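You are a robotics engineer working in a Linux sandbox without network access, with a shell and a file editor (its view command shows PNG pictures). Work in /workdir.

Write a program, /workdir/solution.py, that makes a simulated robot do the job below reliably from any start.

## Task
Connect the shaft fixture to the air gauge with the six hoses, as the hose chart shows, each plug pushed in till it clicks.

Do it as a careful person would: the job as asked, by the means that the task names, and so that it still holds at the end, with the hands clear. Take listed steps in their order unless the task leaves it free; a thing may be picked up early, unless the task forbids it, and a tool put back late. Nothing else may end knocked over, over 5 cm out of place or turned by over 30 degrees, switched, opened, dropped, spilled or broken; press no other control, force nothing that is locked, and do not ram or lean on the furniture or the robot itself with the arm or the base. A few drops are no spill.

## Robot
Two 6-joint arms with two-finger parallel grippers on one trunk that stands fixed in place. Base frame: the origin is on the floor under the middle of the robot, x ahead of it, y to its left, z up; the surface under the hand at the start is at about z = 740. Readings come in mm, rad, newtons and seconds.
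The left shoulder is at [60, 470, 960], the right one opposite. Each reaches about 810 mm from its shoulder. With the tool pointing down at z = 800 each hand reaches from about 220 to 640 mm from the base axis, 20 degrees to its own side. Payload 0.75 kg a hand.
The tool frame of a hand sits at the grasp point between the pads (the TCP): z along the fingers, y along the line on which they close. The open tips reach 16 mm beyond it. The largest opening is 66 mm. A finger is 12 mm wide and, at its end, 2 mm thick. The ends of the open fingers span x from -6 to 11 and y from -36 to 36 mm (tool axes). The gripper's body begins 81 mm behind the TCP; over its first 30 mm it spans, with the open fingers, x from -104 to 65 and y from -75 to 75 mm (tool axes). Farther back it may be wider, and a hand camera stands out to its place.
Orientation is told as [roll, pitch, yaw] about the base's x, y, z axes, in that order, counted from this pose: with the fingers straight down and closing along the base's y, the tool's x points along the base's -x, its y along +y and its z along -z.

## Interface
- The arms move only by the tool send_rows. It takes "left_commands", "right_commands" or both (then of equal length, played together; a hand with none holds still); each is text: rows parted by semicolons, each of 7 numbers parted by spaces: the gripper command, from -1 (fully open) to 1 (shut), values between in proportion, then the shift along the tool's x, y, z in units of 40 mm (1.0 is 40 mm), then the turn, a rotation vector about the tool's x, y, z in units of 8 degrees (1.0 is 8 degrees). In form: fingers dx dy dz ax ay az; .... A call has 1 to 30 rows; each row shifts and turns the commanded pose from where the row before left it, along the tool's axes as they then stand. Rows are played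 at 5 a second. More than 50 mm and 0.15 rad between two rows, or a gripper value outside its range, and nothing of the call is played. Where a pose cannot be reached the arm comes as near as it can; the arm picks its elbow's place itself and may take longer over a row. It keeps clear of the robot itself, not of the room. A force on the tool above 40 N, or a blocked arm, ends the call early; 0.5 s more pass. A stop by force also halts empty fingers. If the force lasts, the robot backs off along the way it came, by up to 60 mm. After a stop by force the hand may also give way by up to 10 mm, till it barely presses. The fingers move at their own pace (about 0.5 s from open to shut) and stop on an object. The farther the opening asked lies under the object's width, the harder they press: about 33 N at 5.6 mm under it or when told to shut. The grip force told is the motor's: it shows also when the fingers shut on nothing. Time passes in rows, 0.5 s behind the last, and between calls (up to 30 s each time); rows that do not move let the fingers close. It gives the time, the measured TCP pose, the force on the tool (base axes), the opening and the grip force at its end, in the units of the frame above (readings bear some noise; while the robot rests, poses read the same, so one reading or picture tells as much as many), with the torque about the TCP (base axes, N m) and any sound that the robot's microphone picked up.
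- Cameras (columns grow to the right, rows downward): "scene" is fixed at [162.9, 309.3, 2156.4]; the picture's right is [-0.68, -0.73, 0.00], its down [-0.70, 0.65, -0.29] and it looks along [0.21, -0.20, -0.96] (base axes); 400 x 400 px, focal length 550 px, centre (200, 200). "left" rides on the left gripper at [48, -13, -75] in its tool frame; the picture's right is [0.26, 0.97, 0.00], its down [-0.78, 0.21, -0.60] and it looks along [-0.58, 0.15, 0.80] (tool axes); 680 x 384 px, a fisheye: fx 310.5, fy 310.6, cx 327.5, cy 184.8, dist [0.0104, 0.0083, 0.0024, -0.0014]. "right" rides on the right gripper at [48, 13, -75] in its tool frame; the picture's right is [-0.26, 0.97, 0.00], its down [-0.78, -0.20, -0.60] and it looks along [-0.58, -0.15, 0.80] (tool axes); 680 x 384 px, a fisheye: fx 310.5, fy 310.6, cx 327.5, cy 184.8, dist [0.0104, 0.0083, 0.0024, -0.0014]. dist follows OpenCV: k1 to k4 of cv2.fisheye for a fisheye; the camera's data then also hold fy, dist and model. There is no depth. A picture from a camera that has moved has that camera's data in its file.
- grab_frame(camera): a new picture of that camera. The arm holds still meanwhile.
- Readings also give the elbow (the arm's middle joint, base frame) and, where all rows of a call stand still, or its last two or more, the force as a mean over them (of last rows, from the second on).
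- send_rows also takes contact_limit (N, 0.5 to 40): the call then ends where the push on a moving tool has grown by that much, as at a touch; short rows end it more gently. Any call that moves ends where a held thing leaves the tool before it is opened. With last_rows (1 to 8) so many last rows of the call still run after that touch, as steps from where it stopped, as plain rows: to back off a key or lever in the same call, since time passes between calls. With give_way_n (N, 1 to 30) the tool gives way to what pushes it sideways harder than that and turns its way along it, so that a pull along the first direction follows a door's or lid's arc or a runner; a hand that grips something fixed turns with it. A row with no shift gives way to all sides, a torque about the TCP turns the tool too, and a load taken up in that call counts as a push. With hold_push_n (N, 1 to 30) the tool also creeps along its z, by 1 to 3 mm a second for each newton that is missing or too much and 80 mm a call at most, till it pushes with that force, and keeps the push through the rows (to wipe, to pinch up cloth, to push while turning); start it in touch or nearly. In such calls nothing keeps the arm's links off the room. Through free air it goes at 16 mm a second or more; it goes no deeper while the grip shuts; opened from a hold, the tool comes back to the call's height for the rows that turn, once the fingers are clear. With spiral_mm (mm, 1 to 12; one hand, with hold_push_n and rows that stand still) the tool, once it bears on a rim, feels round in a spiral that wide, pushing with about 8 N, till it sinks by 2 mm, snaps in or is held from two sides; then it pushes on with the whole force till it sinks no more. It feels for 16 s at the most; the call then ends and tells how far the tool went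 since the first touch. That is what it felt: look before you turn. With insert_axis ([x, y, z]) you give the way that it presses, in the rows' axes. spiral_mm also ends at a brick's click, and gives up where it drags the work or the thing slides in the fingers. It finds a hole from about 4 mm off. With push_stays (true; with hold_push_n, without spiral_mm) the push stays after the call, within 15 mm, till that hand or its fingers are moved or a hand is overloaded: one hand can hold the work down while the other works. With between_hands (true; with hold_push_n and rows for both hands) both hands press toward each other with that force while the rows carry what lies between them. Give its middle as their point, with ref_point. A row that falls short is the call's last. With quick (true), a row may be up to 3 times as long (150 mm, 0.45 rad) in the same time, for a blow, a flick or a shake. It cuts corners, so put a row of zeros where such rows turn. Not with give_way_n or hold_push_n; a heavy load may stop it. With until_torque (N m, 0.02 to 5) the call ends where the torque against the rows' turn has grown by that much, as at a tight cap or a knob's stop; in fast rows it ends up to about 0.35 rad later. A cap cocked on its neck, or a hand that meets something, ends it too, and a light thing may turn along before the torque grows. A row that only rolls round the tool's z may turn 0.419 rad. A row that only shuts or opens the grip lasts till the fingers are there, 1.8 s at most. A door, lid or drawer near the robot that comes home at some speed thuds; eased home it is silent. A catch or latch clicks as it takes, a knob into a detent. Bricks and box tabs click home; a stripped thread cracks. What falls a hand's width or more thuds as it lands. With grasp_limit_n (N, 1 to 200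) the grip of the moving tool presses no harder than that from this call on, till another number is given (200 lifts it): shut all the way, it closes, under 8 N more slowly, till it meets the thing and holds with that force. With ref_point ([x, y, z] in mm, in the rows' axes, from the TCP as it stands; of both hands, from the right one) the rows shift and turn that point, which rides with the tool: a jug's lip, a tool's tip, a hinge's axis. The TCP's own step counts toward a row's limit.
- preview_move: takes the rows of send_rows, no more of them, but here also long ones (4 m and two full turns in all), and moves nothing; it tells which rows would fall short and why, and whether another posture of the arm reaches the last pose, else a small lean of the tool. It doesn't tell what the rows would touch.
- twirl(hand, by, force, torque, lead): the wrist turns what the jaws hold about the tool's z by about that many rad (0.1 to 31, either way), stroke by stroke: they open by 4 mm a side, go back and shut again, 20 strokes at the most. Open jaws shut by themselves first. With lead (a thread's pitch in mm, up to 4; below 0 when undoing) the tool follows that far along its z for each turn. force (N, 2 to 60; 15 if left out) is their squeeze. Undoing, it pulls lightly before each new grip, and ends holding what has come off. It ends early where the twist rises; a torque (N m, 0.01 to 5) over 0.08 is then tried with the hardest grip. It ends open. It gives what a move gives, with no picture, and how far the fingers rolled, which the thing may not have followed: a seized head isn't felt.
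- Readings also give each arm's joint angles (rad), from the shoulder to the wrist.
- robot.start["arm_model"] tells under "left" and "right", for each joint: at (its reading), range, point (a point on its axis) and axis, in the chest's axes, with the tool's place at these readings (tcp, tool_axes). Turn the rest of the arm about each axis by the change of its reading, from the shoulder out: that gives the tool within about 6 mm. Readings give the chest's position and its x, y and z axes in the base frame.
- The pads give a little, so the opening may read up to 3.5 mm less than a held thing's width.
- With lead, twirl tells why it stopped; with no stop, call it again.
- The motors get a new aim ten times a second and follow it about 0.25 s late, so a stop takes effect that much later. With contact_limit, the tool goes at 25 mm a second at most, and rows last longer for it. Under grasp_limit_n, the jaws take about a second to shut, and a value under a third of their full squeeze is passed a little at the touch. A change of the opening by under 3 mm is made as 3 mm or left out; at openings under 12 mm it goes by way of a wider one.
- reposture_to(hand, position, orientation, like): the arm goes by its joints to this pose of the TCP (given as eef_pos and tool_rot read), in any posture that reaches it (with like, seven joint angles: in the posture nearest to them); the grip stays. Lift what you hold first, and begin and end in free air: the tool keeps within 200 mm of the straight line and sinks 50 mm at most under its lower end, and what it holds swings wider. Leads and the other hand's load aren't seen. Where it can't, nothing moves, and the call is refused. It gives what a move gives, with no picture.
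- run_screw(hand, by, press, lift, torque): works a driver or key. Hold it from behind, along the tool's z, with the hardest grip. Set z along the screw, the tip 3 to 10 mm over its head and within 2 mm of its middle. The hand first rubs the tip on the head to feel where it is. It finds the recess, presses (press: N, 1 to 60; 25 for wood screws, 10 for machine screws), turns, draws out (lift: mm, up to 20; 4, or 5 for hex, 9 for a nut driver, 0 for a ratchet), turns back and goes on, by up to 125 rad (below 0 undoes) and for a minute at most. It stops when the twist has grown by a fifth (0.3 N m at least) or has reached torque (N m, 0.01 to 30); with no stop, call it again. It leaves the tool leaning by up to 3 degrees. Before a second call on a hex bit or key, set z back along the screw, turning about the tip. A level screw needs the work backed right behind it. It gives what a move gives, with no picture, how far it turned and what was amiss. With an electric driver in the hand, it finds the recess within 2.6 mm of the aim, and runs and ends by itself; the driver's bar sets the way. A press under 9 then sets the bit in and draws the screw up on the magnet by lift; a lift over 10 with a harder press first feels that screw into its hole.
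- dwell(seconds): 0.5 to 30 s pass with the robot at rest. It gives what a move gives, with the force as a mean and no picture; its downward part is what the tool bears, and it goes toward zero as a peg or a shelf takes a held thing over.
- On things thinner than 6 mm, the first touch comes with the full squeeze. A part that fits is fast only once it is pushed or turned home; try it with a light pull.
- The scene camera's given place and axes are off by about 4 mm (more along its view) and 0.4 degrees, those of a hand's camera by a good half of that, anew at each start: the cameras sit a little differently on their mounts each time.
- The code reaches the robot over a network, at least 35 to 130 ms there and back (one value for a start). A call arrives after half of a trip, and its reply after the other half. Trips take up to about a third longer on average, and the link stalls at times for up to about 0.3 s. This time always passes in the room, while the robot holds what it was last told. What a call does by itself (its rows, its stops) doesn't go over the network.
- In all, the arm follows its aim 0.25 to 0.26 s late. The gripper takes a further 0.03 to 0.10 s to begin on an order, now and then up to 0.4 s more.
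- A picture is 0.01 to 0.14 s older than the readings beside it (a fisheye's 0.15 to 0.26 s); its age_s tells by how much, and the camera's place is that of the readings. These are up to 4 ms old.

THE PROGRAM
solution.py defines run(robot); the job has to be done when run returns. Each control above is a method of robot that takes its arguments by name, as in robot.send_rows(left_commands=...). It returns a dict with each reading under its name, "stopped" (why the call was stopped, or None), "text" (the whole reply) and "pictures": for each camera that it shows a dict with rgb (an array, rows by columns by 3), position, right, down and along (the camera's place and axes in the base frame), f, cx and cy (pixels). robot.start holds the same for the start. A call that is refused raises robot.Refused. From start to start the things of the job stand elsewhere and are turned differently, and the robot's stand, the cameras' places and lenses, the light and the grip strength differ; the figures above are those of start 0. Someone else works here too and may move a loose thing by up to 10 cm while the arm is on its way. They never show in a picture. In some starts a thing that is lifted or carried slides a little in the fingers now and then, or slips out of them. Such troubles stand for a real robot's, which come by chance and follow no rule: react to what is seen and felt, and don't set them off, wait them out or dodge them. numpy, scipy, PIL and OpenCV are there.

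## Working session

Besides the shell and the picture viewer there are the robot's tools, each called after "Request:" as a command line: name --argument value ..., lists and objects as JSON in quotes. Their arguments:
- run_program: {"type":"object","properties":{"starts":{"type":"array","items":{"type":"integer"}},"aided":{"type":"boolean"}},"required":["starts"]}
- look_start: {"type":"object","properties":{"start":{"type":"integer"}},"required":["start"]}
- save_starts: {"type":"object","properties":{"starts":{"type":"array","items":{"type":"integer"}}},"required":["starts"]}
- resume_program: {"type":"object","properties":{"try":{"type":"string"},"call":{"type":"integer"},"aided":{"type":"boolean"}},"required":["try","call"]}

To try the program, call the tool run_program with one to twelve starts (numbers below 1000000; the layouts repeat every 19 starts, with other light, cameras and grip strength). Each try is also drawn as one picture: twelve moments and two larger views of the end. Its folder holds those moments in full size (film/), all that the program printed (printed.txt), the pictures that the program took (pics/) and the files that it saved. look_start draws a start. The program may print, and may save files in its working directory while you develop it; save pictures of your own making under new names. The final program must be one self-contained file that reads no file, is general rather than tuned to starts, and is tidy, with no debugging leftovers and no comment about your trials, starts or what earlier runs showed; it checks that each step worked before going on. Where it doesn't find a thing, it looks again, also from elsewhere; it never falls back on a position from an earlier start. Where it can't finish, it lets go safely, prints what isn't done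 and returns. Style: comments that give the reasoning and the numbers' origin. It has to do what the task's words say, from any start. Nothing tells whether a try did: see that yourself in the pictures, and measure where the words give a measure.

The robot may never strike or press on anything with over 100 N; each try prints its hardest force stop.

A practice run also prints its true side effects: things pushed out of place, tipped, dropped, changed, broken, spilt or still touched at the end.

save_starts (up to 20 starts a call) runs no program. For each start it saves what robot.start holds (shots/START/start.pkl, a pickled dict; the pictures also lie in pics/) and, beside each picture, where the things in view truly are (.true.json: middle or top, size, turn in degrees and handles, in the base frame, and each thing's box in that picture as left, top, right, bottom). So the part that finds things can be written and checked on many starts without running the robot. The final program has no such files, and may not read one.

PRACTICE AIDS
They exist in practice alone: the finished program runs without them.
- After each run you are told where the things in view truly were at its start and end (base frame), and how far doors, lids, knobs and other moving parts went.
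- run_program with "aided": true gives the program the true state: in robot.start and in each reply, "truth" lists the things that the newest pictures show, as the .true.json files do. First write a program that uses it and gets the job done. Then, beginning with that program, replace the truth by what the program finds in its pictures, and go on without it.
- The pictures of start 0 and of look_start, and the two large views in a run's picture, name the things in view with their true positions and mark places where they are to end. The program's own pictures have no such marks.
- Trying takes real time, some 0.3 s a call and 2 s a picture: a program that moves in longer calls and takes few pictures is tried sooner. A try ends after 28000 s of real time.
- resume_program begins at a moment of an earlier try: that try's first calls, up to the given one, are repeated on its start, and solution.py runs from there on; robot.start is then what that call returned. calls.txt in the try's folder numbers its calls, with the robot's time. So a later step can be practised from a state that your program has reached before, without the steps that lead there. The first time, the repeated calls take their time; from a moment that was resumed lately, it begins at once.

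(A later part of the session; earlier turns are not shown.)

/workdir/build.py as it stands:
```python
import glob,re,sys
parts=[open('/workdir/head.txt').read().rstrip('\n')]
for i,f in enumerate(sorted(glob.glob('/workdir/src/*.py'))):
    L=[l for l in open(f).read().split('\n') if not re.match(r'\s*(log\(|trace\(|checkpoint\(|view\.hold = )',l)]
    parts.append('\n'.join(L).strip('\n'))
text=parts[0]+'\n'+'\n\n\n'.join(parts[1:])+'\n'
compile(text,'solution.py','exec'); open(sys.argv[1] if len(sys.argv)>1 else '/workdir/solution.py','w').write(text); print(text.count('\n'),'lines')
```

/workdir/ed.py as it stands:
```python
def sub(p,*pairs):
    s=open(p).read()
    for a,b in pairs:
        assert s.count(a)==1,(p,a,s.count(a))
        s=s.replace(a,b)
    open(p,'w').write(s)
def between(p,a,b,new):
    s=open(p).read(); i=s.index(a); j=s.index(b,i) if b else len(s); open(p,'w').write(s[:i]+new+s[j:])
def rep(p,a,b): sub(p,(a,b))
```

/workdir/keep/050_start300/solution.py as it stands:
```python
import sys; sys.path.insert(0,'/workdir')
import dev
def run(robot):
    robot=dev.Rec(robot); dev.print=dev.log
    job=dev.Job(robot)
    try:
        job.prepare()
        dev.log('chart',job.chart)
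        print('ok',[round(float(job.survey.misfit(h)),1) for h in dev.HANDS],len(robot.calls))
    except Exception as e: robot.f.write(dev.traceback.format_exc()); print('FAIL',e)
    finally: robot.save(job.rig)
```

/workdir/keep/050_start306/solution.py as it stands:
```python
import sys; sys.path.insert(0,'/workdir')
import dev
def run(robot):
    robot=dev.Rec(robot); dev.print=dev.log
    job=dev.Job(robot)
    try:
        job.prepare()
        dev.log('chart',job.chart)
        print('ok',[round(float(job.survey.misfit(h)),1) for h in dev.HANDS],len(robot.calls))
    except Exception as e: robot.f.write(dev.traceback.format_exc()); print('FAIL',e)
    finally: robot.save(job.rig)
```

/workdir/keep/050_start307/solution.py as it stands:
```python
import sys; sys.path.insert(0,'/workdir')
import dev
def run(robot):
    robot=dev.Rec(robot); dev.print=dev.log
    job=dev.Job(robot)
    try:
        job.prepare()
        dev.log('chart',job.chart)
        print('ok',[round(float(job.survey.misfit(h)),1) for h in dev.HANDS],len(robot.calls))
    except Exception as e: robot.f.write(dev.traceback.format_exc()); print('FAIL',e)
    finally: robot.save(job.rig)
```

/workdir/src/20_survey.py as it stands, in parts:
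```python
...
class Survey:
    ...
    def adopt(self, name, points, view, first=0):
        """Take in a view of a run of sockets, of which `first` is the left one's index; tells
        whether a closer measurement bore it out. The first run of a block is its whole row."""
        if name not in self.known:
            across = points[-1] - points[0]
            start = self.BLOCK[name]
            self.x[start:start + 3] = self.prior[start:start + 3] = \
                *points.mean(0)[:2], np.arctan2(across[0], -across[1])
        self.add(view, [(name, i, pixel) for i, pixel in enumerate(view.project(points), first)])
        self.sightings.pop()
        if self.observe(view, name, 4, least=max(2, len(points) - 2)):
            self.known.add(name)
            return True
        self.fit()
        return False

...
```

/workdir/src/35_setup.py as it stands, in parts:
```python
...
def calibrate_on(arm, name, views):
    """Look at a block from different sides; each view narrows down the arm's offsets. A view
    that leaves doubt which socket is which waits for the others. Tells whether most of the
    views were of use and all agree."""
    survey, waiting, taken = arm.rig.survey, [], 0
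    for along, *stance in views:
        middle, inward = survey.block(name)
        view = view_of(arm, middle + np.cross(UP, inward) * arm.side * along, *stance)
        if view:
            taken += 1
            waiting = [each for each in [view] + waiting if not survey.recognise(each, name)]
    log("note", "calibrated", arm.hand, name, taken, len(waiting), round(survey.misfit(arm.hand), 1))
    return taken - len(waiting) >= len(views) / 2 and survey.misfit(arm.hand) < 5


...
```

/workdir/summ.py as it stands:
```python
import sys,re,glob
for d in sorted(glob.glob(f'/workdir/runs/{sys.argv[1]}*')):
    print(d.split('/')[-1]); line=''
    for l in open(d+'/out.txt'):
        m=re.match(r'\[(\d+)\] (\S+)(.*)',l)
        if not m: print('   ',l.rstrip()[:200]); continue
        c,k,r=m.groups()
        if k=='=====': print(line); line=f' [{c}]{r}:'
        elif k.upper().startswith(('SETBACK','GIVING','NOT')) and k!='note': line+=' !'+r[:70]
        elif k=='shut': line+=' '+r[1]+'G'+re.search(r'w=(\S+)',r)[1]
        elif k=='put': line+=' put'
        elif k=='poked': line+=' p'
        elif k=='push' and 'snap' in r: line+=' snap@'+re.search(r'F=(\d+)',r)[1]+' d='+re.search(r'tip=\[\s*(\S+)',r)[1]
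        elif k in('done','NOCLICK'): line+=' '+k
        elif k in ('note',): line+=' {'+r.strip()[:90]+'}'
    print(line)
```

Request:
run_program --starts '[315,316,317,318,319,320,321,322,323,324,325,326]'

```text
start 315: the program ran to its end; ended at 98 s after 68 calls; force stops 0; side effects: none; picture: runs/051_start315/film.png
truly, at the start (base frame, mm): red air hose middle [291.0, 28.0, 743.0]; red hose plug middle [389.0, 117.0, 747.0], turned -141.0 degrees; red hose plug middle [417.0, 68.0, 747.0], turned -155.0 degrees; blue air hose middle [295.0, -216.0, 743.0]; blue hose plug middle [393.0, -127.0, 747.0], turned 31.0 degrees; blue hose plug middle [421.0, -176.0, 747.0], turned -151.0 degrees; yellow air hose middle [309.0, 228.0, 743.0]; yellow hose plug middle [441.0, 224.0, 747.0], turned 167.0 degrees; yellow hose plug middle [427.0, 169.0, 747.0], turned 166.0 degrees; green air hose middle [417.0, -529.0, 743.0]; green hose plug middle [515.0, -440.0, 747.0], turned -142.0 degrees; green hose plug middle [543.0, -489.0, 747.0], turned -157.0 degrees; black air hose middle [358.0, -117.0, 743.0]; black hose plug middle [476.0, -57.0, 747.0], turned -158.0 degrees; black hose plug middle [490.0, -112.0, 747.0], turned -170.0 degrees; white air hose middle [332.0, -312.0, 743.0]
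truly, at the end (base frame, mm): red air hose middle [291.0, 28.0, 743.0]; red hose plug middle [389.0, 117.0, 747.0], turned -141.0 degrees; red hose plug middle [417.0, 68.0, 747.0], turned -155.0 degrees; blue air hose middle [295.0, -216.0, 743.0]; blue hose plug middle [393.0, -127.0, 747.0], turned 31.0 degrees; blue hose plug middle [421.0, -176.0, 747.0], turned -151.0 degrees; yellow air hose middle [309.0, 228.0, 743.0]; yellow hose plug middle [441.0, 224.0, 747.0], turned 167.0 degrees; yellow hose plug middle [427.0, 169.0, 747.0], turned 166.0 degrees; green air hose middle [417.0, -529.0, 743.0]; green hose plug middle [515.0, -440.0, 747.0], turned -142.0 degrees; green hose plug middle [543.0, -489.0, 747.0], turned -157.0 degrees; black air hose middle [358.0, -117.0, 743.0]; black hose plug middle [476.0, -57.0, 747.0], turned -158.0 degrees; black hose plug middle [490.0, -112.0, 747.0], turned -170.0 degrees; white air hose middle [332.0, -312.0, 743.0]
ok [0.9, 0.7] 68

start 316: the program ran to its end; ended at 88 s after 66 calls; force stops 0; side effects: none; picture: runs/051_start316/film.png
truly, at the start (base frame, mm): red air hose middle [339.0, 138.0, 743.0]; red hose plug middle [466.0, 101.0, 747.0], turned 160.0 degrees; red hose plug middle [439.0, 52.0, 747.0], turned 147.0 degrees; blue air hose middle [285.0, -137.0, 747.0]; blue hose plug middle [424.0, -117.0, 747.0], turned 5.0 degrees; blue hose plug middle [401.0, -178.0, 748.0], turned 8.0 degrees; yellow air hose middle [404.0, 254.0, 743.0]; yellow hose plug middle [533.0, 285.0, 747.0], turned -178.0 degrees; yellow hose plug middle [534.0, 229.0, 747.0], turned -179.0 degrees; green air hose middle [447.0, -360.0, 743.0]; green hose plug middle [575.0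, -396.0, 747.0], turned 160.0 degrees; green hose plug middle [548.0, -445.0, 747.0], turned 147.0 degrees; black air hose middle [361.0, -127.0, 746.0]; black hose plug middle [478.0, -65.0, 747.0], turned -78.0 degrees; black hose plug middle [493.0, -120.0, 747.0], turned -89.0 degrees; white air hose middle [320.0, -168.0, 748.0]
truly, at the end (base frame, mm): red air hose middle [339.0, 138.0, 743.0]; red hose plug middle [466.0, 101.0, 747.0], turned 160.0 degrees; red hose plug middle [439.0, 52.0, 747.0], turned 147.0 degrees; blue air hose middle [285.0, -137.0, 747.0]; blue hose plug middle [424.0, -117.0, 747.0], turned 5.0 degrees; blue hose plug middle [401.0, -178.0, 748.0], turned 8.0 degrees; yellow air hose middle [404.0, 254.0, 743.0]; yellow hose plug middle [533.0, 285.0, 747.0], turned -178.0 degrees; yellow hose plug middle [534.0, 229.0, 747.0], turned -179.0 degrees; green air hose middle [447.0, -360.0, 743.0]; green hose plug middle [575.0, -396.0, 747.0], turned 160.0 degrees; green hose plug middle [548.0, -445.0, 747.0], turned 147.0 degrees; black air hose middle [361.0, -127.0, 746.0]; black hose plug middle [478.0, -65.0, 747.0], turned -78.0 degrees; black hose plug middle [493.0, -120.0, 747.0], turned -89.0 degrees; white air hose middle [320.0, -168.0, 748.0]
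ok [0.6, 0.9] 66

start 317: the program ran to its end; ended at 90 s after 66 calls; force stops 0; side effects: none; picture: runs/051_start317/film.png
truly, at the start (base frame, mm): red air hose middle [298.0, 108.0, 743.0]; red hose plug middle [427.0, 133.0, 747.0], turned -173.0 degrees; red hose plug middle [426.0, 77.0, 747.0], turned 174.0 degrees; blue air hose middle [307.0, -145.0, 743.0]; blue hose plug middle [439.0, -142.0, 747.0], turned 179.0 degrees; blue hose plug middle [428.0, -197.0, 747.0], turned 165.0 degrees; yellow air hose middle [357.0, 267.0, 743.0]; yellow hose plug middle [488.0, 283.0, 747.0], turned 176.0 degrees; yellow hose plug middle [483.0, 227.0, 747.0], turned 174.0 degrees; green air hose middle [380.0, -447.0, 743.0]; green hose plug middle [485.0, -366.0, 747.0], turned -146.0 degrees; green hose plug middle [509.0, -416.0, 747.0], turned -161.0 degrees; black air hose middle [341.0, 1.0, 743.0]; black hose plug middle [470.0, 27.0, 747.0], turned -172.0 degrees; black hose plug middle [469.0, -29.0, 747.0], turned 172.0 degrees; white air hose middle [311.0, -332.0, 743.0]
truly, at the end (base frame, mm): red air hose middle [298.0, 108.0, 743.0]; red hose plug middle [427.0, 133.0, 747.0], turned -173.0 degrees; red hose plug middle [426.0, 77.0, 747.0], turned 174.0 degrees; blue air hose middle [307.0, -145.0, 743.0]; blue hose plug middle [439.0, -142.0, 747.0], turned 179.0 degrees; blue hose plug middle [428.0, -197.0, 747.0], turned 165.0 degrees; yellow air hose middle [357.0, 267.0, 743.0]; yellow hose plug middle [488.0, 283.0, 747.0], turned 176.0 degrees; yellow hose plug middle [483.0, 227.0, 747.0], turned 174.0 degrees; green air hose middle [380.0, -447.0, 743.0]; green hose plug middle [485.0, -366.0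, 747.0], turned -146.0 degrees; green hose plug middle [509.0, -416.0, 747.0], turned -161.0 degrees; black air hose middle [341.0, 1.0, 743.0]; black hose plug middle [470.0, 27.0, 747.0], turned -172.0 degrees; black hose plug middle [469.0, -29.0, 747.0], turned 172.0 degrees; white air hose middle [311.0, -332.0, 743.0]
ok [0.4, 0.3] 66

start 318: the program ran to its end; ended at 93 s after 66 calls; force stops 0; side effects: none; picture: runs/051_start318/film.png
truly, at the start (base frame, mm): red air hose middle [299.0, 1.0, 746.0]; red hose plug middle [401.0, 83.0, 747.0], turned -43.0 degrees; red hose plug middle [427.0, 37.0, 747.0], turned 29.0 degrees; blue air hose middle [282.0, -209.0, 743.0]; blue hose plug middle [403.0, -158.0, 747.0], turned -164.0 degrees; blue hose plug middle [416.0, -213.0, 747.0], turned 176.0 degrees; yellow air hose middle [337.0, 188.0, 743.0]; yellow hose plug middle [469.0, 197.0, 747.0], turned 173.0 degrees; yellow hose plug middle [461.0, 142.0, 747.0], turned 172.0 degrees; green air hose middle [278.0, -446.0, 743.0]; green hose plug middle [389.0, -373.0, 747.0], turned -151.0 degrees; green hose plug middle [409.0, -426.0, 747.0], turned -165.0 degrees; black air hose middle [301.0, -9.0, 744.0]; black hose plug middle [436.0, -17.0, 747.0], turned 159.0 degrees; black hose plug middle [415.0, -72.0, 747.0], turned -3.0 degrees; white air hose middle [357.0, -295.0, 743.0]
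truly, at the end (base frame, mm): red air hose middle [299.0, 1.0, 746.0]; red hose plug middle [401.0, 83.0, 747.0], turned -43.0 degrees; red hose plug middle [427.0, 37.0, 747.0], turned 29.0 degrees; blue air hose middle [282.0, -209.0, 743.0]; blue hose plug middle [403.0, -158.0, 747.0], turned -164.0 degrees; blue hose plug middle [416.0, -213.0, 747.0], turned 176.0 degrees; yellow air hose middle [337.0, 188.0, 743.0]; yellow hose plug middle [469.0, 197.0, 747.0], turned 173.0 degrees; yellow hose plug middle [461.0, 142.0, 747.0], turned 172.0 degrees; green air hose middle [278.0, -446.0, 743.0]; green hose plug middle [389.0, -373.0, 747.0], turned -151.0 degrees; green hose plug middle [409.0, -426.0, 747.0], turned -165.0 degrees; black air hose middle [301.0, -9.0, 744.0]; black hose plug middle [436.0, -17.0, 747.0], turned 159.0 degrees; black hose plug middle [415.0, -72.0, 747.0], turned -3.0 degrees; white air hose middle [357.0, -295.0, 743.0]
ok [0.6, 0.4] 66

start 319: the program ran to its end; ended at 92 s after 66 calls; force stops 0; side effects: none; picture: runs/051_start319/film.png
truly, at the start (base frame, mm): red air hose middle [363.0, 134.0, 743.0]; red hose plug middle [489.0, 91.0, 747.0], turned 163.0 degrees; red hose plug middle [458.0, 44.0, 747.0], turned 152.0 degrees; blue air hose middle [305.0, -155.0, 743.0]; blue hose plug middle [437.0, -152.0, 747.0], turned 179.0 degrees; blue hose plug middle [426.0, -207.0, 747.0], turned 165.0 degrees; yellow air hose middle [421.0, 224.0, 743.0]; yellow hose plug middle [547.0, 260.0, 747.0], turned 180.0 degrees; yellow hose plug middle [552.0, 204.0, 747.0], turned -172.0 degrees; green air hose middle [339.0, -477.0, 743.0]; green hose plug middle [442.0, -394.0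, 747.0], turned -145.0 degrees; green hose plug middle [467.0, -444.0, 747.0], turned -160.0 degrees; black air hose middle [341.0, -32.0, 743.0]; black hose plug middle [470.0, -3.0, 747.0], turned -171.0 degrees; black hose plug middle [470.0, -59.0, 747.0], turned 174.0 degrees; white air hose middle [351.0, -269.0, 743.0]
truly, at the end (base frame, mm): red air hose middle [363.0, 134.0, 743.0]; red hose plug middle [489.0, 91.0, 747.0], turned 163.0 degrees; red hose plug middle [458.0, 44.0, 747.0], turned 152.0 degrees; blue air hose middle [305.0, -155.0, 743.0]; blue hose plug middle [437.0, -152.0, 747.0], turned 179.0 degrees; blue hose plug middle [426.0, -207.0, 747.0], turned 165.0 degrees; yellow air hose middle [421.0, 224.0, 743.0]; yellow hose plug middle [547.0, 260.0, 747.0], turned 180.0 degrees; yellow hose plug middle [552.0, 204.0, 747.0], turned -172.0 degrees; green air hose middle [339.0, -477.0, 743.0]; green hose plug middle [442.0, -394.0, 747.0], turned -145.0 degrees; green hose plug middle [467.0, -444.0, 747.0], turned -160.0 degrees; black air hose middle [341.0, -32.0, 743.0]; black hose plug middle [470.0, -3.0, 747.0], turned -171.0 degrees; black hose plug middle [470.0, -59.0, 747.0], turned 174.0 degrees; white air hose middle [351.0, -269.0, 743.0]
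ok [0.5, 0.7] 66

start 320: the program ran to its end; ended at 94 s after 66 calls; force stops 0; side effects: none; picture: runs/051_start320/film.png
truly, at the start (base frame, mm): red air hose middle [283.0, 64.0, 744.0]; red hose plug middle [401.0, 119.0, 747.0], turned 119.0 degrees; red hose plug middle [416.0, 66.0, 747.0], turned 170.0 degrees; blue air hose middle [273.0, -102.0, 743.0]; blue hose plug middle [397.0, -147.0, 747.0], turned 157.0 degrees; blue hose plug middle [367.0, -195.0, 747.0], turned 144.0 degrees; yellow air hose middle [358.0, 164.0, 743.0]; yellow hose plug middle [480.0, 216.0, 747.0], turned -169.0 degrees; yellow hose plug middle [490.0, 161.0, 747.0], turned -168.0 degrees; green air hose middle [298.0, -396.0, 743.0]; green hose plug middle [431.0, -376.0, 747.0], turned -165.0 degrees; green hose plug middle [422.0, -430.0, 747.0], turned -175.0 degrees; black air hose middle [288.0, 12.0, 745.0]; black hose plug middle [415.0, -22.0, 747.0], turned -35.0 degrees; black hose plug middle [391.0, -71.0, 747.0], turned -159.0 degrees; white air hose middle [318.0, -272.0, 743.0]
truly, at the end (base frame, mm): red air hose middle [283.0, 64.0, 744.0]; red hose plug middle [401.0, 119.0, 747.0], turned 119.0 degrees; red hose plug middle [416.0, 66.0, 747.0], turned 170.0 degrees; blue air hose middle [273.0, -102.0, 743.0]; blue hose plug middle [397.0, -147.0, 747.0], turned 157.0 degrees; blue hose plug middle [367.0, -195.0, 747.0], turned 144.0 degrees; yellow air hose middle [358.0, 164.0, 743.0]; yellow hose plug middle [480.0, 216.0, 747.0], turned -169.0 degrees; yellow hose plug middle [490.0, 161.0, 747.0], turned -168.0 degrees; green air hose middle [298.0, -396.0, 743.0]; green hose plug middle [431.0,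 -376.0, 747.0], turned -165.0 degrees; green hose plug middle [422.0, -430.0, 747.0], turned -175.0 degrees; black air hose middle [288.0, 12.0, 745.0]; black hose plug middle [415.0, -22.0, 747.0], turned -35.0 degrees; black hose plug middle [391.0, -71.0, 747.0], turned -159.0 degrees; white air hose middle [318.0, -272.0, 743.0]
ok [0.3, 0.7] 66

start 321: the program ran to its end; ended at 89 s after 66 calls; force stops 0; side effects: none; picture: runs/051_start321/film.png
truly, at the start (base frame, mm): red air hose middle [282.0, 108.0, 743.0]; red hose plug middle [413.0, 110.0, 747.0], turned 178.0 degrees; red hose plug middle [403.0, 55.0, 747.0], turned 164.0 degrees; blue air hose middle [298.0, -111.0, 743.0]; blue hose plug middle [430.0, -125.0, 747.0], turned 171.0 degrees; blue hose plug middle [412.0, -179.0, 747.0], turned 157.0 degrees; yellow air hose middle [372.0, 279.0, 743.0]; yellow hose plug middle [499.0, 242.0, 747.0], turned 152.0 degrees; yellow hose plug middle [472.0, 193.0, 747.0], turned 151.0 degrees; green air hose middle [359.0, -378.0, 743.0]; green hose plug middle [487.0, -412.0, 747.0], turned 161.0 degrees; green hose plug middle [461.0, -462.0, 747.0], turned 146.0 degrees; black air hose middle [302.0, -22.0, 743.0]; black hose plug middle [433.0, -2.0, 747.0], turned -175.0 degrees; black hose plug middle [430.0, -58.0, 747.0], turned 170.0 degrees; white air hose middle [328.0, -270.0, 743.0]
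truly, at the end (base frame, mm): red air hose middle [282.0, 108.0, 743.0]; red hose plug middle [413.0, 110.0, 747.0], turned 178.0 degrees; red hose plug middle [403.0, 55.0, 747.0], turned 164.0 degrees; blue air hose middle [298.0, -111.0, 743.0]; blue hose plug middle [430.0, -125.0, 747.0], turned 171.0 degrees; blue hose plug middle [412.0, -179.0, 747.0], turned 157.0 degrees; yellow air hose middle [372.0, 279.0, 743.0]; yellow hose plug middle [499.0, 242.0, 747.0], turned 152.0 degrees; yellow hose plug middle [472.0, 193.0, 747.0], turned 151.0 degrees; green air hose middle [359.0, -378.0, 743.0]; green hose plug middle [487.0, -412.0, 747.0], turned 161.0 degrees; green hose plug middle [461.0, -462.0, 747.0], turned 146.0 degrees; black air hose middle [302.0, -22.0, 743.0]; black hose plug middle [433.0, -2.0, 747.0], turned -175.0 degrees; black hose plug middle [430.0, -58.0, 747.0], turned 170.0 degrees; white air hose middle [328.0, -270.0, 743.0]
ok [0.4, 0.5] 66

start 322: the program ran to its end; ended at 89 s after 66 calls; force stops 0; side effects: none; picture: runs/051_start322/film.png
truly, at the start (base frame, mm): red air hose middle [288.0, 161.0, 743.0]; red hose plug middle [416.0, 129.0, 747.0], turned 163.0 degrees; red hose plug middle [391.0, 79.0, 747.0], turned 145.0 degrees; blue air hose middle [293.0, -84.0, 743.0]; blue hose plug middle [419.0, -124.0, 747.0], turned 160.0 degrees; blue hose plug middle [392.0, -173.0, 747.0], turned 146.0 degrees; yellow air hose middle [376.0, 239.0, 743.0]; yellow hose plug middle [500.0, 285.0, 747.0], turned -171.0 degrees; yellow hose plug middle [508.0, 229.0, 747.0], turned -172.0 degrees; green air hose middle [286.0, -448.0, 743.0]; green hose plug middle [390.0, -366.0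, 747.0], turned -104.0 degrees; green hose plug middle [414.0, -416.0, 747.0], turned -160.0 degrees; black air hose middle [335.0, 67.0, 745.0]; black hose plug middle [463.0, 25.0, 747.0], turned -173.0 degrees; black hose plug middle [431.0, -21.0, 747.0], turned 142.0 degrees; white air hose middle [328.0, -358.0, 743.0]
truly, at the end (base frame, mm): red air hose middle [288.0, 161.0, 743.0]; red hose plug middle [416.0, 129.0, 747.0], turned 163.0 degrees; red hose plug middle [391.0, 79.0, 747.0], turned 145.0 degrees; blue air hose middle [293.0, -84.0, 743.0]; blue hose plug middle [419.0, -124.0, 747.0], turned 160.0 degrees; blue hose plug middle [392.0, -173.0, 747.0], turned 146.0 degrees; yellow air hose middle [376.0, 239.0, 743.0]; yellow hose plug middle [500.0, 285.0, 747.0], turned -171.0 degrees; yellow hose plug middle [508.0, 229.0, 747.0], turned -172.0 degrees; green air hose middle [286.0, -448.0, 743.0]; green hose plug middle [390.0, -366.0, 747.0], turned -104.0 degrees; green hose plug middle [414.0, -416.0, 747.0], turned -160.0 degrees; black air hose middle [335.0, 67.0, 745.0]; black hose plug middle [463.0, 25.0, 747.0], turned -173.0 degrees; black hose plug middle [431.0, -21.0, 747.0], turned 142.0 degrees; white air hose middle [328.0, -358.0, 743.0]
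ok [0.5, 0.9] 66

start 323: the program ran to its end; ended at 93 s after 66 calls; force stops 0; side effects: none; picture: runs/051_start323/film.png
truly, at the start (base frame, mm): red air hose middle [270.0, 98.0, 743.0]; red hose plug middle [402.0, 97.0, 747.0], turned 176.0 degrees; red hose plug middle [389.0, 42.0, 747.0], turned 162.0 degrees; blue air hose middle [292.0, -97.0, 747.0]; blue hose plug middle [425.0, -127.0, 747.0], turned -23.0 degrees; blue hose plug middle [393.0, -174.0, 747.0], turned 98.0 degrees; yellow air hose middle [427.0, 235.0, 743.0]; yellow hose plug middle [551.0, 281.0, 747.0], turned -171.0 degrees; yellow hose plug middle [559.0, 225.0, 747.0], turned -172.0 degrees; green air hose middle [428.0, -361.0, 743.0]; green hose plug middle [557.0, -391.0, 747.0], turned 159.0 degrees; green hose plug middle [533.0, -442.0, 747.0], turned 145.0 degrees; black air hose middle [338.0, -85.0, 744.0]; black hose plug middle [446.0, -9.0, 747.0], turned 123.0 degrees; black hose plug middle [469.0, -61.0, 747.0], turned 134.0 degrees; white air hose middle [331.0, -268.0, 743.0]
truly, at the end (base frame, mm): red air hose middle [270.0, 98.0, 743.0]; red hose plug middle [402.0, 97.0, 747.0], turned 176.0 degrees; red hose plug middle [389.0, 42.0, 747.0], turned 162.0 degrees; blue air hose middle [292.0, -97.0, 747.0]; blue hose plug middle [425.0, -127.0, 747.0], turned -23.0 degrees; blue hose plug middle [393.0, -174.0, 747.0], turned 98.0 degrees; yellow air hose middle [427.0, 235.0, 743.0]; yellow hose plug middle [551.0, 281.0, 747.0], turned -171.0 degrees; yellow hose plug middle [559.0, 225.0, 747.0], turned -172.0 degrees; green air hose middle [428.0, -361.0, 743.0]; green hose plug middle [557.0, -391.0, 747.0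], turned 159.0 degrees; green hose plug middle [533.0, -442.0, 747.0], turned 145.0 degrees; black air hose middle [338.0, -85.0, 744.0]; black hose plug middle [446.0, -9.0, 747.0], turned 123.0 degrees; black hose plug middle [469.0, -61.0, 747.0], turned 134.0 degrees; white air hose middle [331.0, -268.0, 743.0]
ok [0.2, 0.7] 66

start 324: the program ran to its end; ended at 91 s after 66 calls; force stops 0; side effects: none; picture: runs/051_start324/film.png
truly, at the start (base frame, mm): red air hose middle [302.0, 50.0, 743.0]; red hose plug middle [428.0, 87.0, 747.0], turned -167.0 degrees; red hose plug middle [433.0, 31.0, 747.0], turned 180.0 degrees; blue air hose middle [356.0, -197.0, 743.0]; blue hose plug middle [478.0, -152.0, 747.0], turned -165.0 degrees; blue hose plug middle [491.0, -207.0, 747.0], turned 176.0 degrees; yellow air hose middle [343.0, 236.0, 743.0]; yellow hose plug middle [469.0, 276.0, 747.0], turned -174.0 degrees; yellow hose plug middle [475.0, 220.0, 747.0], turned -175.0 degrees; green air hose middle [425.0, -449.0, 743.0]; green hose plug middle [554.0, -417.0, 747.0], turned -170.0 degrees; green hose plug middle [556.0, -473.0, 747.0], turned 175.0 degrees; black air hose middle [306.0, -70.0, 743.0]; black hose plug middle [438.0, -55.0, 747.0], turned -177.0 degrees; black hose plug middle [432.0, -110.0, 747.0], turned 168.0 degrees; white air hose middle [295.0, -332.0, 743.0]
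truly, at the end (base frame, mm): red air hose middle [302.0, 50.0, 743.0]; red hose plug middle [428.0, 87.0, 747.0], turned -167.0 degrees; red hose plug middle [433.0, 31.0, 747.0], turned 180.0 degrees; blue air hose middle [356.0, -197.0, 743.0]; blue hose plug middle [478.0, -152.0, 747.0], turned -165.0 degrees; blue hose plug middle [491.0, -207.0, 747.0], turned 176.0 degrees; yellow air hose middle [343.0, 236.0, 743.0]; yellow hose plug middle [469.0, 276.0, 747.0], turned -174.0 degrees; yellow hose plug middle [475.0, 220.0, 747.0], turned -175.0 degrees; green air hose middle [425.0, -449.0, 743.0]; green hose plug middle [554.0, -417.0, 747.0], turned -170.0 degrees; green hose plug middle [556.0, -473.0, 747.0], turned 175.0 degrees; black air hose middle [306.0, -70.0, 743.0]; black hose plug middle [438.0, -55.0, 747.0], turned -177.0 degrees; black hose plug middle [432.0, -110.0, 747.0], turned 168.0 degrees; white air hose middle [295.0, -332.0, 743.0]
ok [0.4, 1.0] 66

start 325: the program ran to its end; ended at 89 s after 66 calls; force stops 0; side effects: none; picture: runs/051_start325/film.png
truly, at the start (base frame, mm): red air hose middle [325.0, 101.0, 745.0]; red hose plug middle [459.0, 111.0, 747.0], turned 111.0 degrees; red hose plug middle [447.0, 53.0, 747.0], turned 54.0 degrees; blue air hose middle [348.0, -110.0, 743.0]; blue hose plug middle [480.0, -115.0, 747.0], turned 175.0 degrees; blue hose plug middle [466.0, -169.0, 747.0], turned 162.0 degrees; yellow air hose middle [358.0, 245.0, 743.0]; yellow hose plug middle [486.0, 279.0, 747.0], turned -176.0 degrees; yellow hose plug middle [489.0, 223.0, 747.0], turned -177.0 degrees; green air hose middle [450.0, -510.0, 743.0]; green hose plug middle [554.0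, -428.0, 747.0], turned -145.0 degrees; green hose plug middle [578.0, -478.0, 747.0], turned -160.0 degrees; black air hose middle [357.0, 23.0, 743.0]; black hose plug middle [484.0, -13.0, 747.0], turned 143.0 degrees; black hose plug middle [459.0, -63.0, 747.0], turned 140.0 degrees; white air hose middle [297.0, -227.0, 743.0]
truly, at the end (base frame, mm): red air hose middle [325.0, 101.0, 745.0]; red hose plug middle [459.0, 111.0, 747.0], turned 111.0 degrees; red hose plug middle [447.0, 53.0, 747.0], turned 54.0 degrees; blue air hose middle [348.0, -110.0, 743.0]; blue hose plug middle [480.0, -115.0, 747.0], turned 175.0 degrees; blue hose plug middle [466.0, -169.0, 747.0], turned 162.0 degrees; yellow air hose middle [358.0, 245.0, 743.0]; yellow hose plug middle [486.0, 279.0, 747.0], turned -176.0 degrees; yellow hose plug middle [489.0, 223.0, 747.0], turned -177.0 degrees; green air hose middle [450.0, -510.0, 743.0]; green hose plug middle [554.0, -428.0, 747.0], turned -145.0 degrees; green hose plug middle [578.0, -478.0, 747.0], turned -160.0 degrees; black air hose middle [357.0, 23.0, 743.0]; black hose plug middle [484.0, -13.0, 747.0], turned 143.0 degrees; black hose plug middle [459.0, -63.0, 747.0], turned 140.0 degrees; white air hose middle [297.0, -227.0, 743.0]
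ok [0.5, 1.2] 66

start 326: the program ran to its end; ended at 88 s after 66 calls; force stops 0; side effects: none; picture: runs/051_start326/film.png
truly, at the start (base frame, mm): red air hose middle [309.0, 53.0, 743.0]; red hose plug middle [436.0, 86.0, 747.0], turned -169.0 degrees; red hose plug middle [439.0, 30.0, 747.0], turned 178.0 degrees; blue air hose middle [317.0, -95.0, 746.0]; blue hose plug middle [435.0, -146.0, 747.0], turned -98.0 degrees; blue hose plug middle [411.0, -194.0, 747.0], turned -139.0 degrees; yellow air hose middle [320.0, 311.0, 743.0]; yellow hose plug middle [443.0, 264.0, 747.0], turned 148.0 degrees; yellow hose plug middle [413.0, 217.0, 747.0], turned 146.0 degrees; green air hose middle [352.0, -399.0, 743.0]; green hose plug middle [481.0, -370.0, 747.0], turned -171.0 degrees; green hose plug middle [481.0, -426.0, 747.0], turned 174.0 degrees; black air hose middle [329.0, -53.0, 744.0]; black hose plug middle [453.0, -7.0, 747.0], turned 110.0 degrees; black hose plug middle [461.0, -62.0, 747.0], turned 102.0 degrees; white air hose middle [288.0, -267.0, 743.0]
truly, at the end (base frame, mm): red air hose middle [309.0, 53.0, 743.0]; red hose plug middle [436.0, 86.0, 747.0], turned -169.0 degrees; red hose plug middle [439.0, 30.0, 747.0], turned 178.0 degrees; blue air hose middle [317.0, -95.0, 746.0]; blue hose plug middle [435.0, -146.0, 747.0], turned -98.0 degrees; blue hose plug middle [411.0, -194.0, 747.0], turned -139.0 degrees; yellow air hose middle [320.0, 311.0, 743.0]; yellow hose plug middle [443.0, 264.0, 747.0], turned 148.0 degrees; yellow hose plug middle [413.0, 217.0, 747.0], turned 146.0 degrees; green air hose middle [352.0, -399.0, 743.0]; green hose plug middle [481.0, -370.0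, 747.0], turned -171.0 degrees; green hose plug middle [481.0, -426.0, 747.0], turned 174.0 degrees; black air hose middle [329.0, -53.0, 744.0]; black hose plug middle [453.0, -7.0, 747.0], turned 110.0 degrees; black hose plug middle [461.0, -62.0, 747.0], turned 102.0 degrees; white air hose middle [288.0, -267.0, 743.0]
ok [0.4, 0.5] 66
```

```bash
cd /workdir && python build.py && python summ.py 051 | sed 's/\[0, 1, 2, 3, 4, 5\]/L/g; s/\[1, 0, 3, 2, 5, 4\]/D/g; s/calibrated //g' | cut -c1-250
```

```text
2347 lines
051_start315
 {left fixture 6 1 0.9} {right gauge 6 0 0.5} {right fixture 2 0 0.7} {chart L [1, 0, 3, 4, 5, 2] 0.87 0.0 5} {chart L D 2.27 0.61 5} {chart L D 3.51 1.27 5}
051_start316
 {left fixture 6 0 0.6} {right gauge 6 0 0.7} {right fixture 2 0 0.9} {chart L D 1.0 0.85 5} {chart L D 2.61 1.74 5}
051_start317
 {left fixture 6 0 0.4} {right gauge 6 0 0.3} {right fixture 2 0 0.3} {chart L D 0.0 0.84 5} {chart L D 1.48 1.61 5}
051_start318
 {left fixture 6 1 0.6} {right gauge 6 0 0.4} {right fixture 2 0 0.4} {chart [0, 1, 3, 2, 5, 4] D 0.0 0.97 5} {chart L D 1.68 1.99 5}
051_start319
 {left fixture 6 0 0.5} {right gauge 6 0 0.5} {right fixture 2 0 0.7} {chart [5, 4, 3, 2, 1, 0] D 0.0 0.97 5} {chart L D 1.25 1.75 5}
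051_start320
 {left fixture 6 0 0.3} {right gauge 6 0 0.6} {right fixture 2 0 0.7} {chart L D 0.5 0.83 5} {chart L D 2.49 1.8 5}
051_start321
 {left fixture 6 0 0.4} {right gauge 6 0 0.4} {right fixture 2 0 0.5} {chart L D 0.0 0.8 5} {chart L D 1.35 1.7 5}
051_start322
 {left fixture 6 1 0.5} {right gauge 6 0 0.4} {right fixture 2 0 0.9} {chart [0, 1, 3, 4, 2, 5] D 0.0 0.96 5} {chart L D 2.07 1.62 5}
051_start323
 {left fixture 6 1 0.2} {right gauge 6 0 0.5} {right fixture 2 0 0.7} {chart L D 1.09 0.78 5} {chart L D 2.27 1.56 5}
051_start324
 {left fixture 6 0 0.4} {right gauge 6 0 0.6} {right fixture 2 0 1.0} {chart L D 1.67 1.15 5} {chart L D 3.5 1.9 5}
051_start325
 {left fixture 6 0 0.4} {right gauge 6 0 1.3} {right fixture 2 0 1.2} {chart [5, 4, 3, 2, 1, 0] D 0.0 0.28 5} {chart L D 1.64 1.23 5}
051_start326
 {left fixture 6 1 0.3} {right gauge 6 0 0.3} {right fixture 2 0 0.5} {chart [0, 4, 2, 3, 1, 5] D 0.0 0.73 5} {chart L D 1.21 1.42 5}
```

```bash
cd /workdir && python - <<'EOF'
from ed import *
sub('src/20_survey.py',("least=max(2, len(points) - 2))","least=4 if len(points) == 6 else 2)"))
EOF
for d in runs/051*; do cp -r $d keep/; done
export OMP_NUM_THREADS=1; cd runs; ls -d 049* 050* 051* > /tmp/l; cd ..; xargs -P2 -n1 python t85.py < /tmp/l > /tmp/o; awk 'NF==6&&$3=="norow"{n+=$2; a+=$4; b+=$6} END{print n,a,b}' /tmp/o; awk 'NF>6' /tmp/o | cut -c1-170 | head -8; python build.py; python lint.py solution.py | grep -v "unused local" | head; cp -r src old/src_052
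```

```text
1005 0 17
050_start307 right gauge [ 0.21 -0.37  0.31  7.    7.    6.2 ] wait 5 misfit 0.4 [109, 53, 48, 143] [109, 53, 48, 143] [432, 228, 73, 53] [109, 53, 48, 143] [159, 73, 30,
051_start315 left fixture [ 1.16  0.04 -0.5   2.85  5.55  1.99] wait 0 misfit 1.8 [6, 50] [2] [3, 1105, 4214] [1, 1060, 4238, 9508] [1, 1770, 6815, 14069] [6, 2286]
051_start315 left fixture [-2.83 -1.4  -0.1  -5.33 -2.29 -2.33] wait 0 misfit 2.0 [1, 58] [2] [2, 1060, 4129] [2, 1064, 4242, 9512] [0, 1733, 6740, 13963] [6, 2312]
051_start315 left fixture [ 2.96 -0.89 -1.12 -3.36  2.56  2.39] wait 0 misfit 1.8 [4, 49] [2] [4, 1115, 4235] [1, 1060, 4237, 9506] [1, 1770, 6816, 14071] [6, 2286]
051_start315 left fixture [-0.04 -0.7  -0.89  4.5   4.36 -4.64] wait 0 misfit 1.8 [8, 31] [4] [4, 1104, 4210] [1, 1060, 4238, 9509] [1, 1769, 6810, 14057] [5, 2308]
051_start315 left fixture [ 2.54 -0.44  0.09 -2.57  0.16  1.81] wait 0 misfit 1.9 [1, 67] [1] [2, 1076, 4160] [1, 1058, 4231, 9495] [0, 1734, 6745, 13974] [6, 2285]
051_start315 left fixture [-0.67 -0.48  0.63 -4.49 -4.17 -3.85] wait 0 misfit 2.0 [5, 81] [1] [2, 1062, 4138] [1, 1058, 4230, 9492] [0, 1732, 6739, 13962] [6, 2311]
051_start315 left fixture [-4.2   0.24  0.11 -7.   -7.    1.99] wait 0 misfit 1.8 [11, 113] [1] [3, 1102, 4213] [1, 1058, 4232, 9498] [0, 1735, 6748, 13981] [6, 2285]
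2347 lines
unused globals set()
unused members [] set()
```

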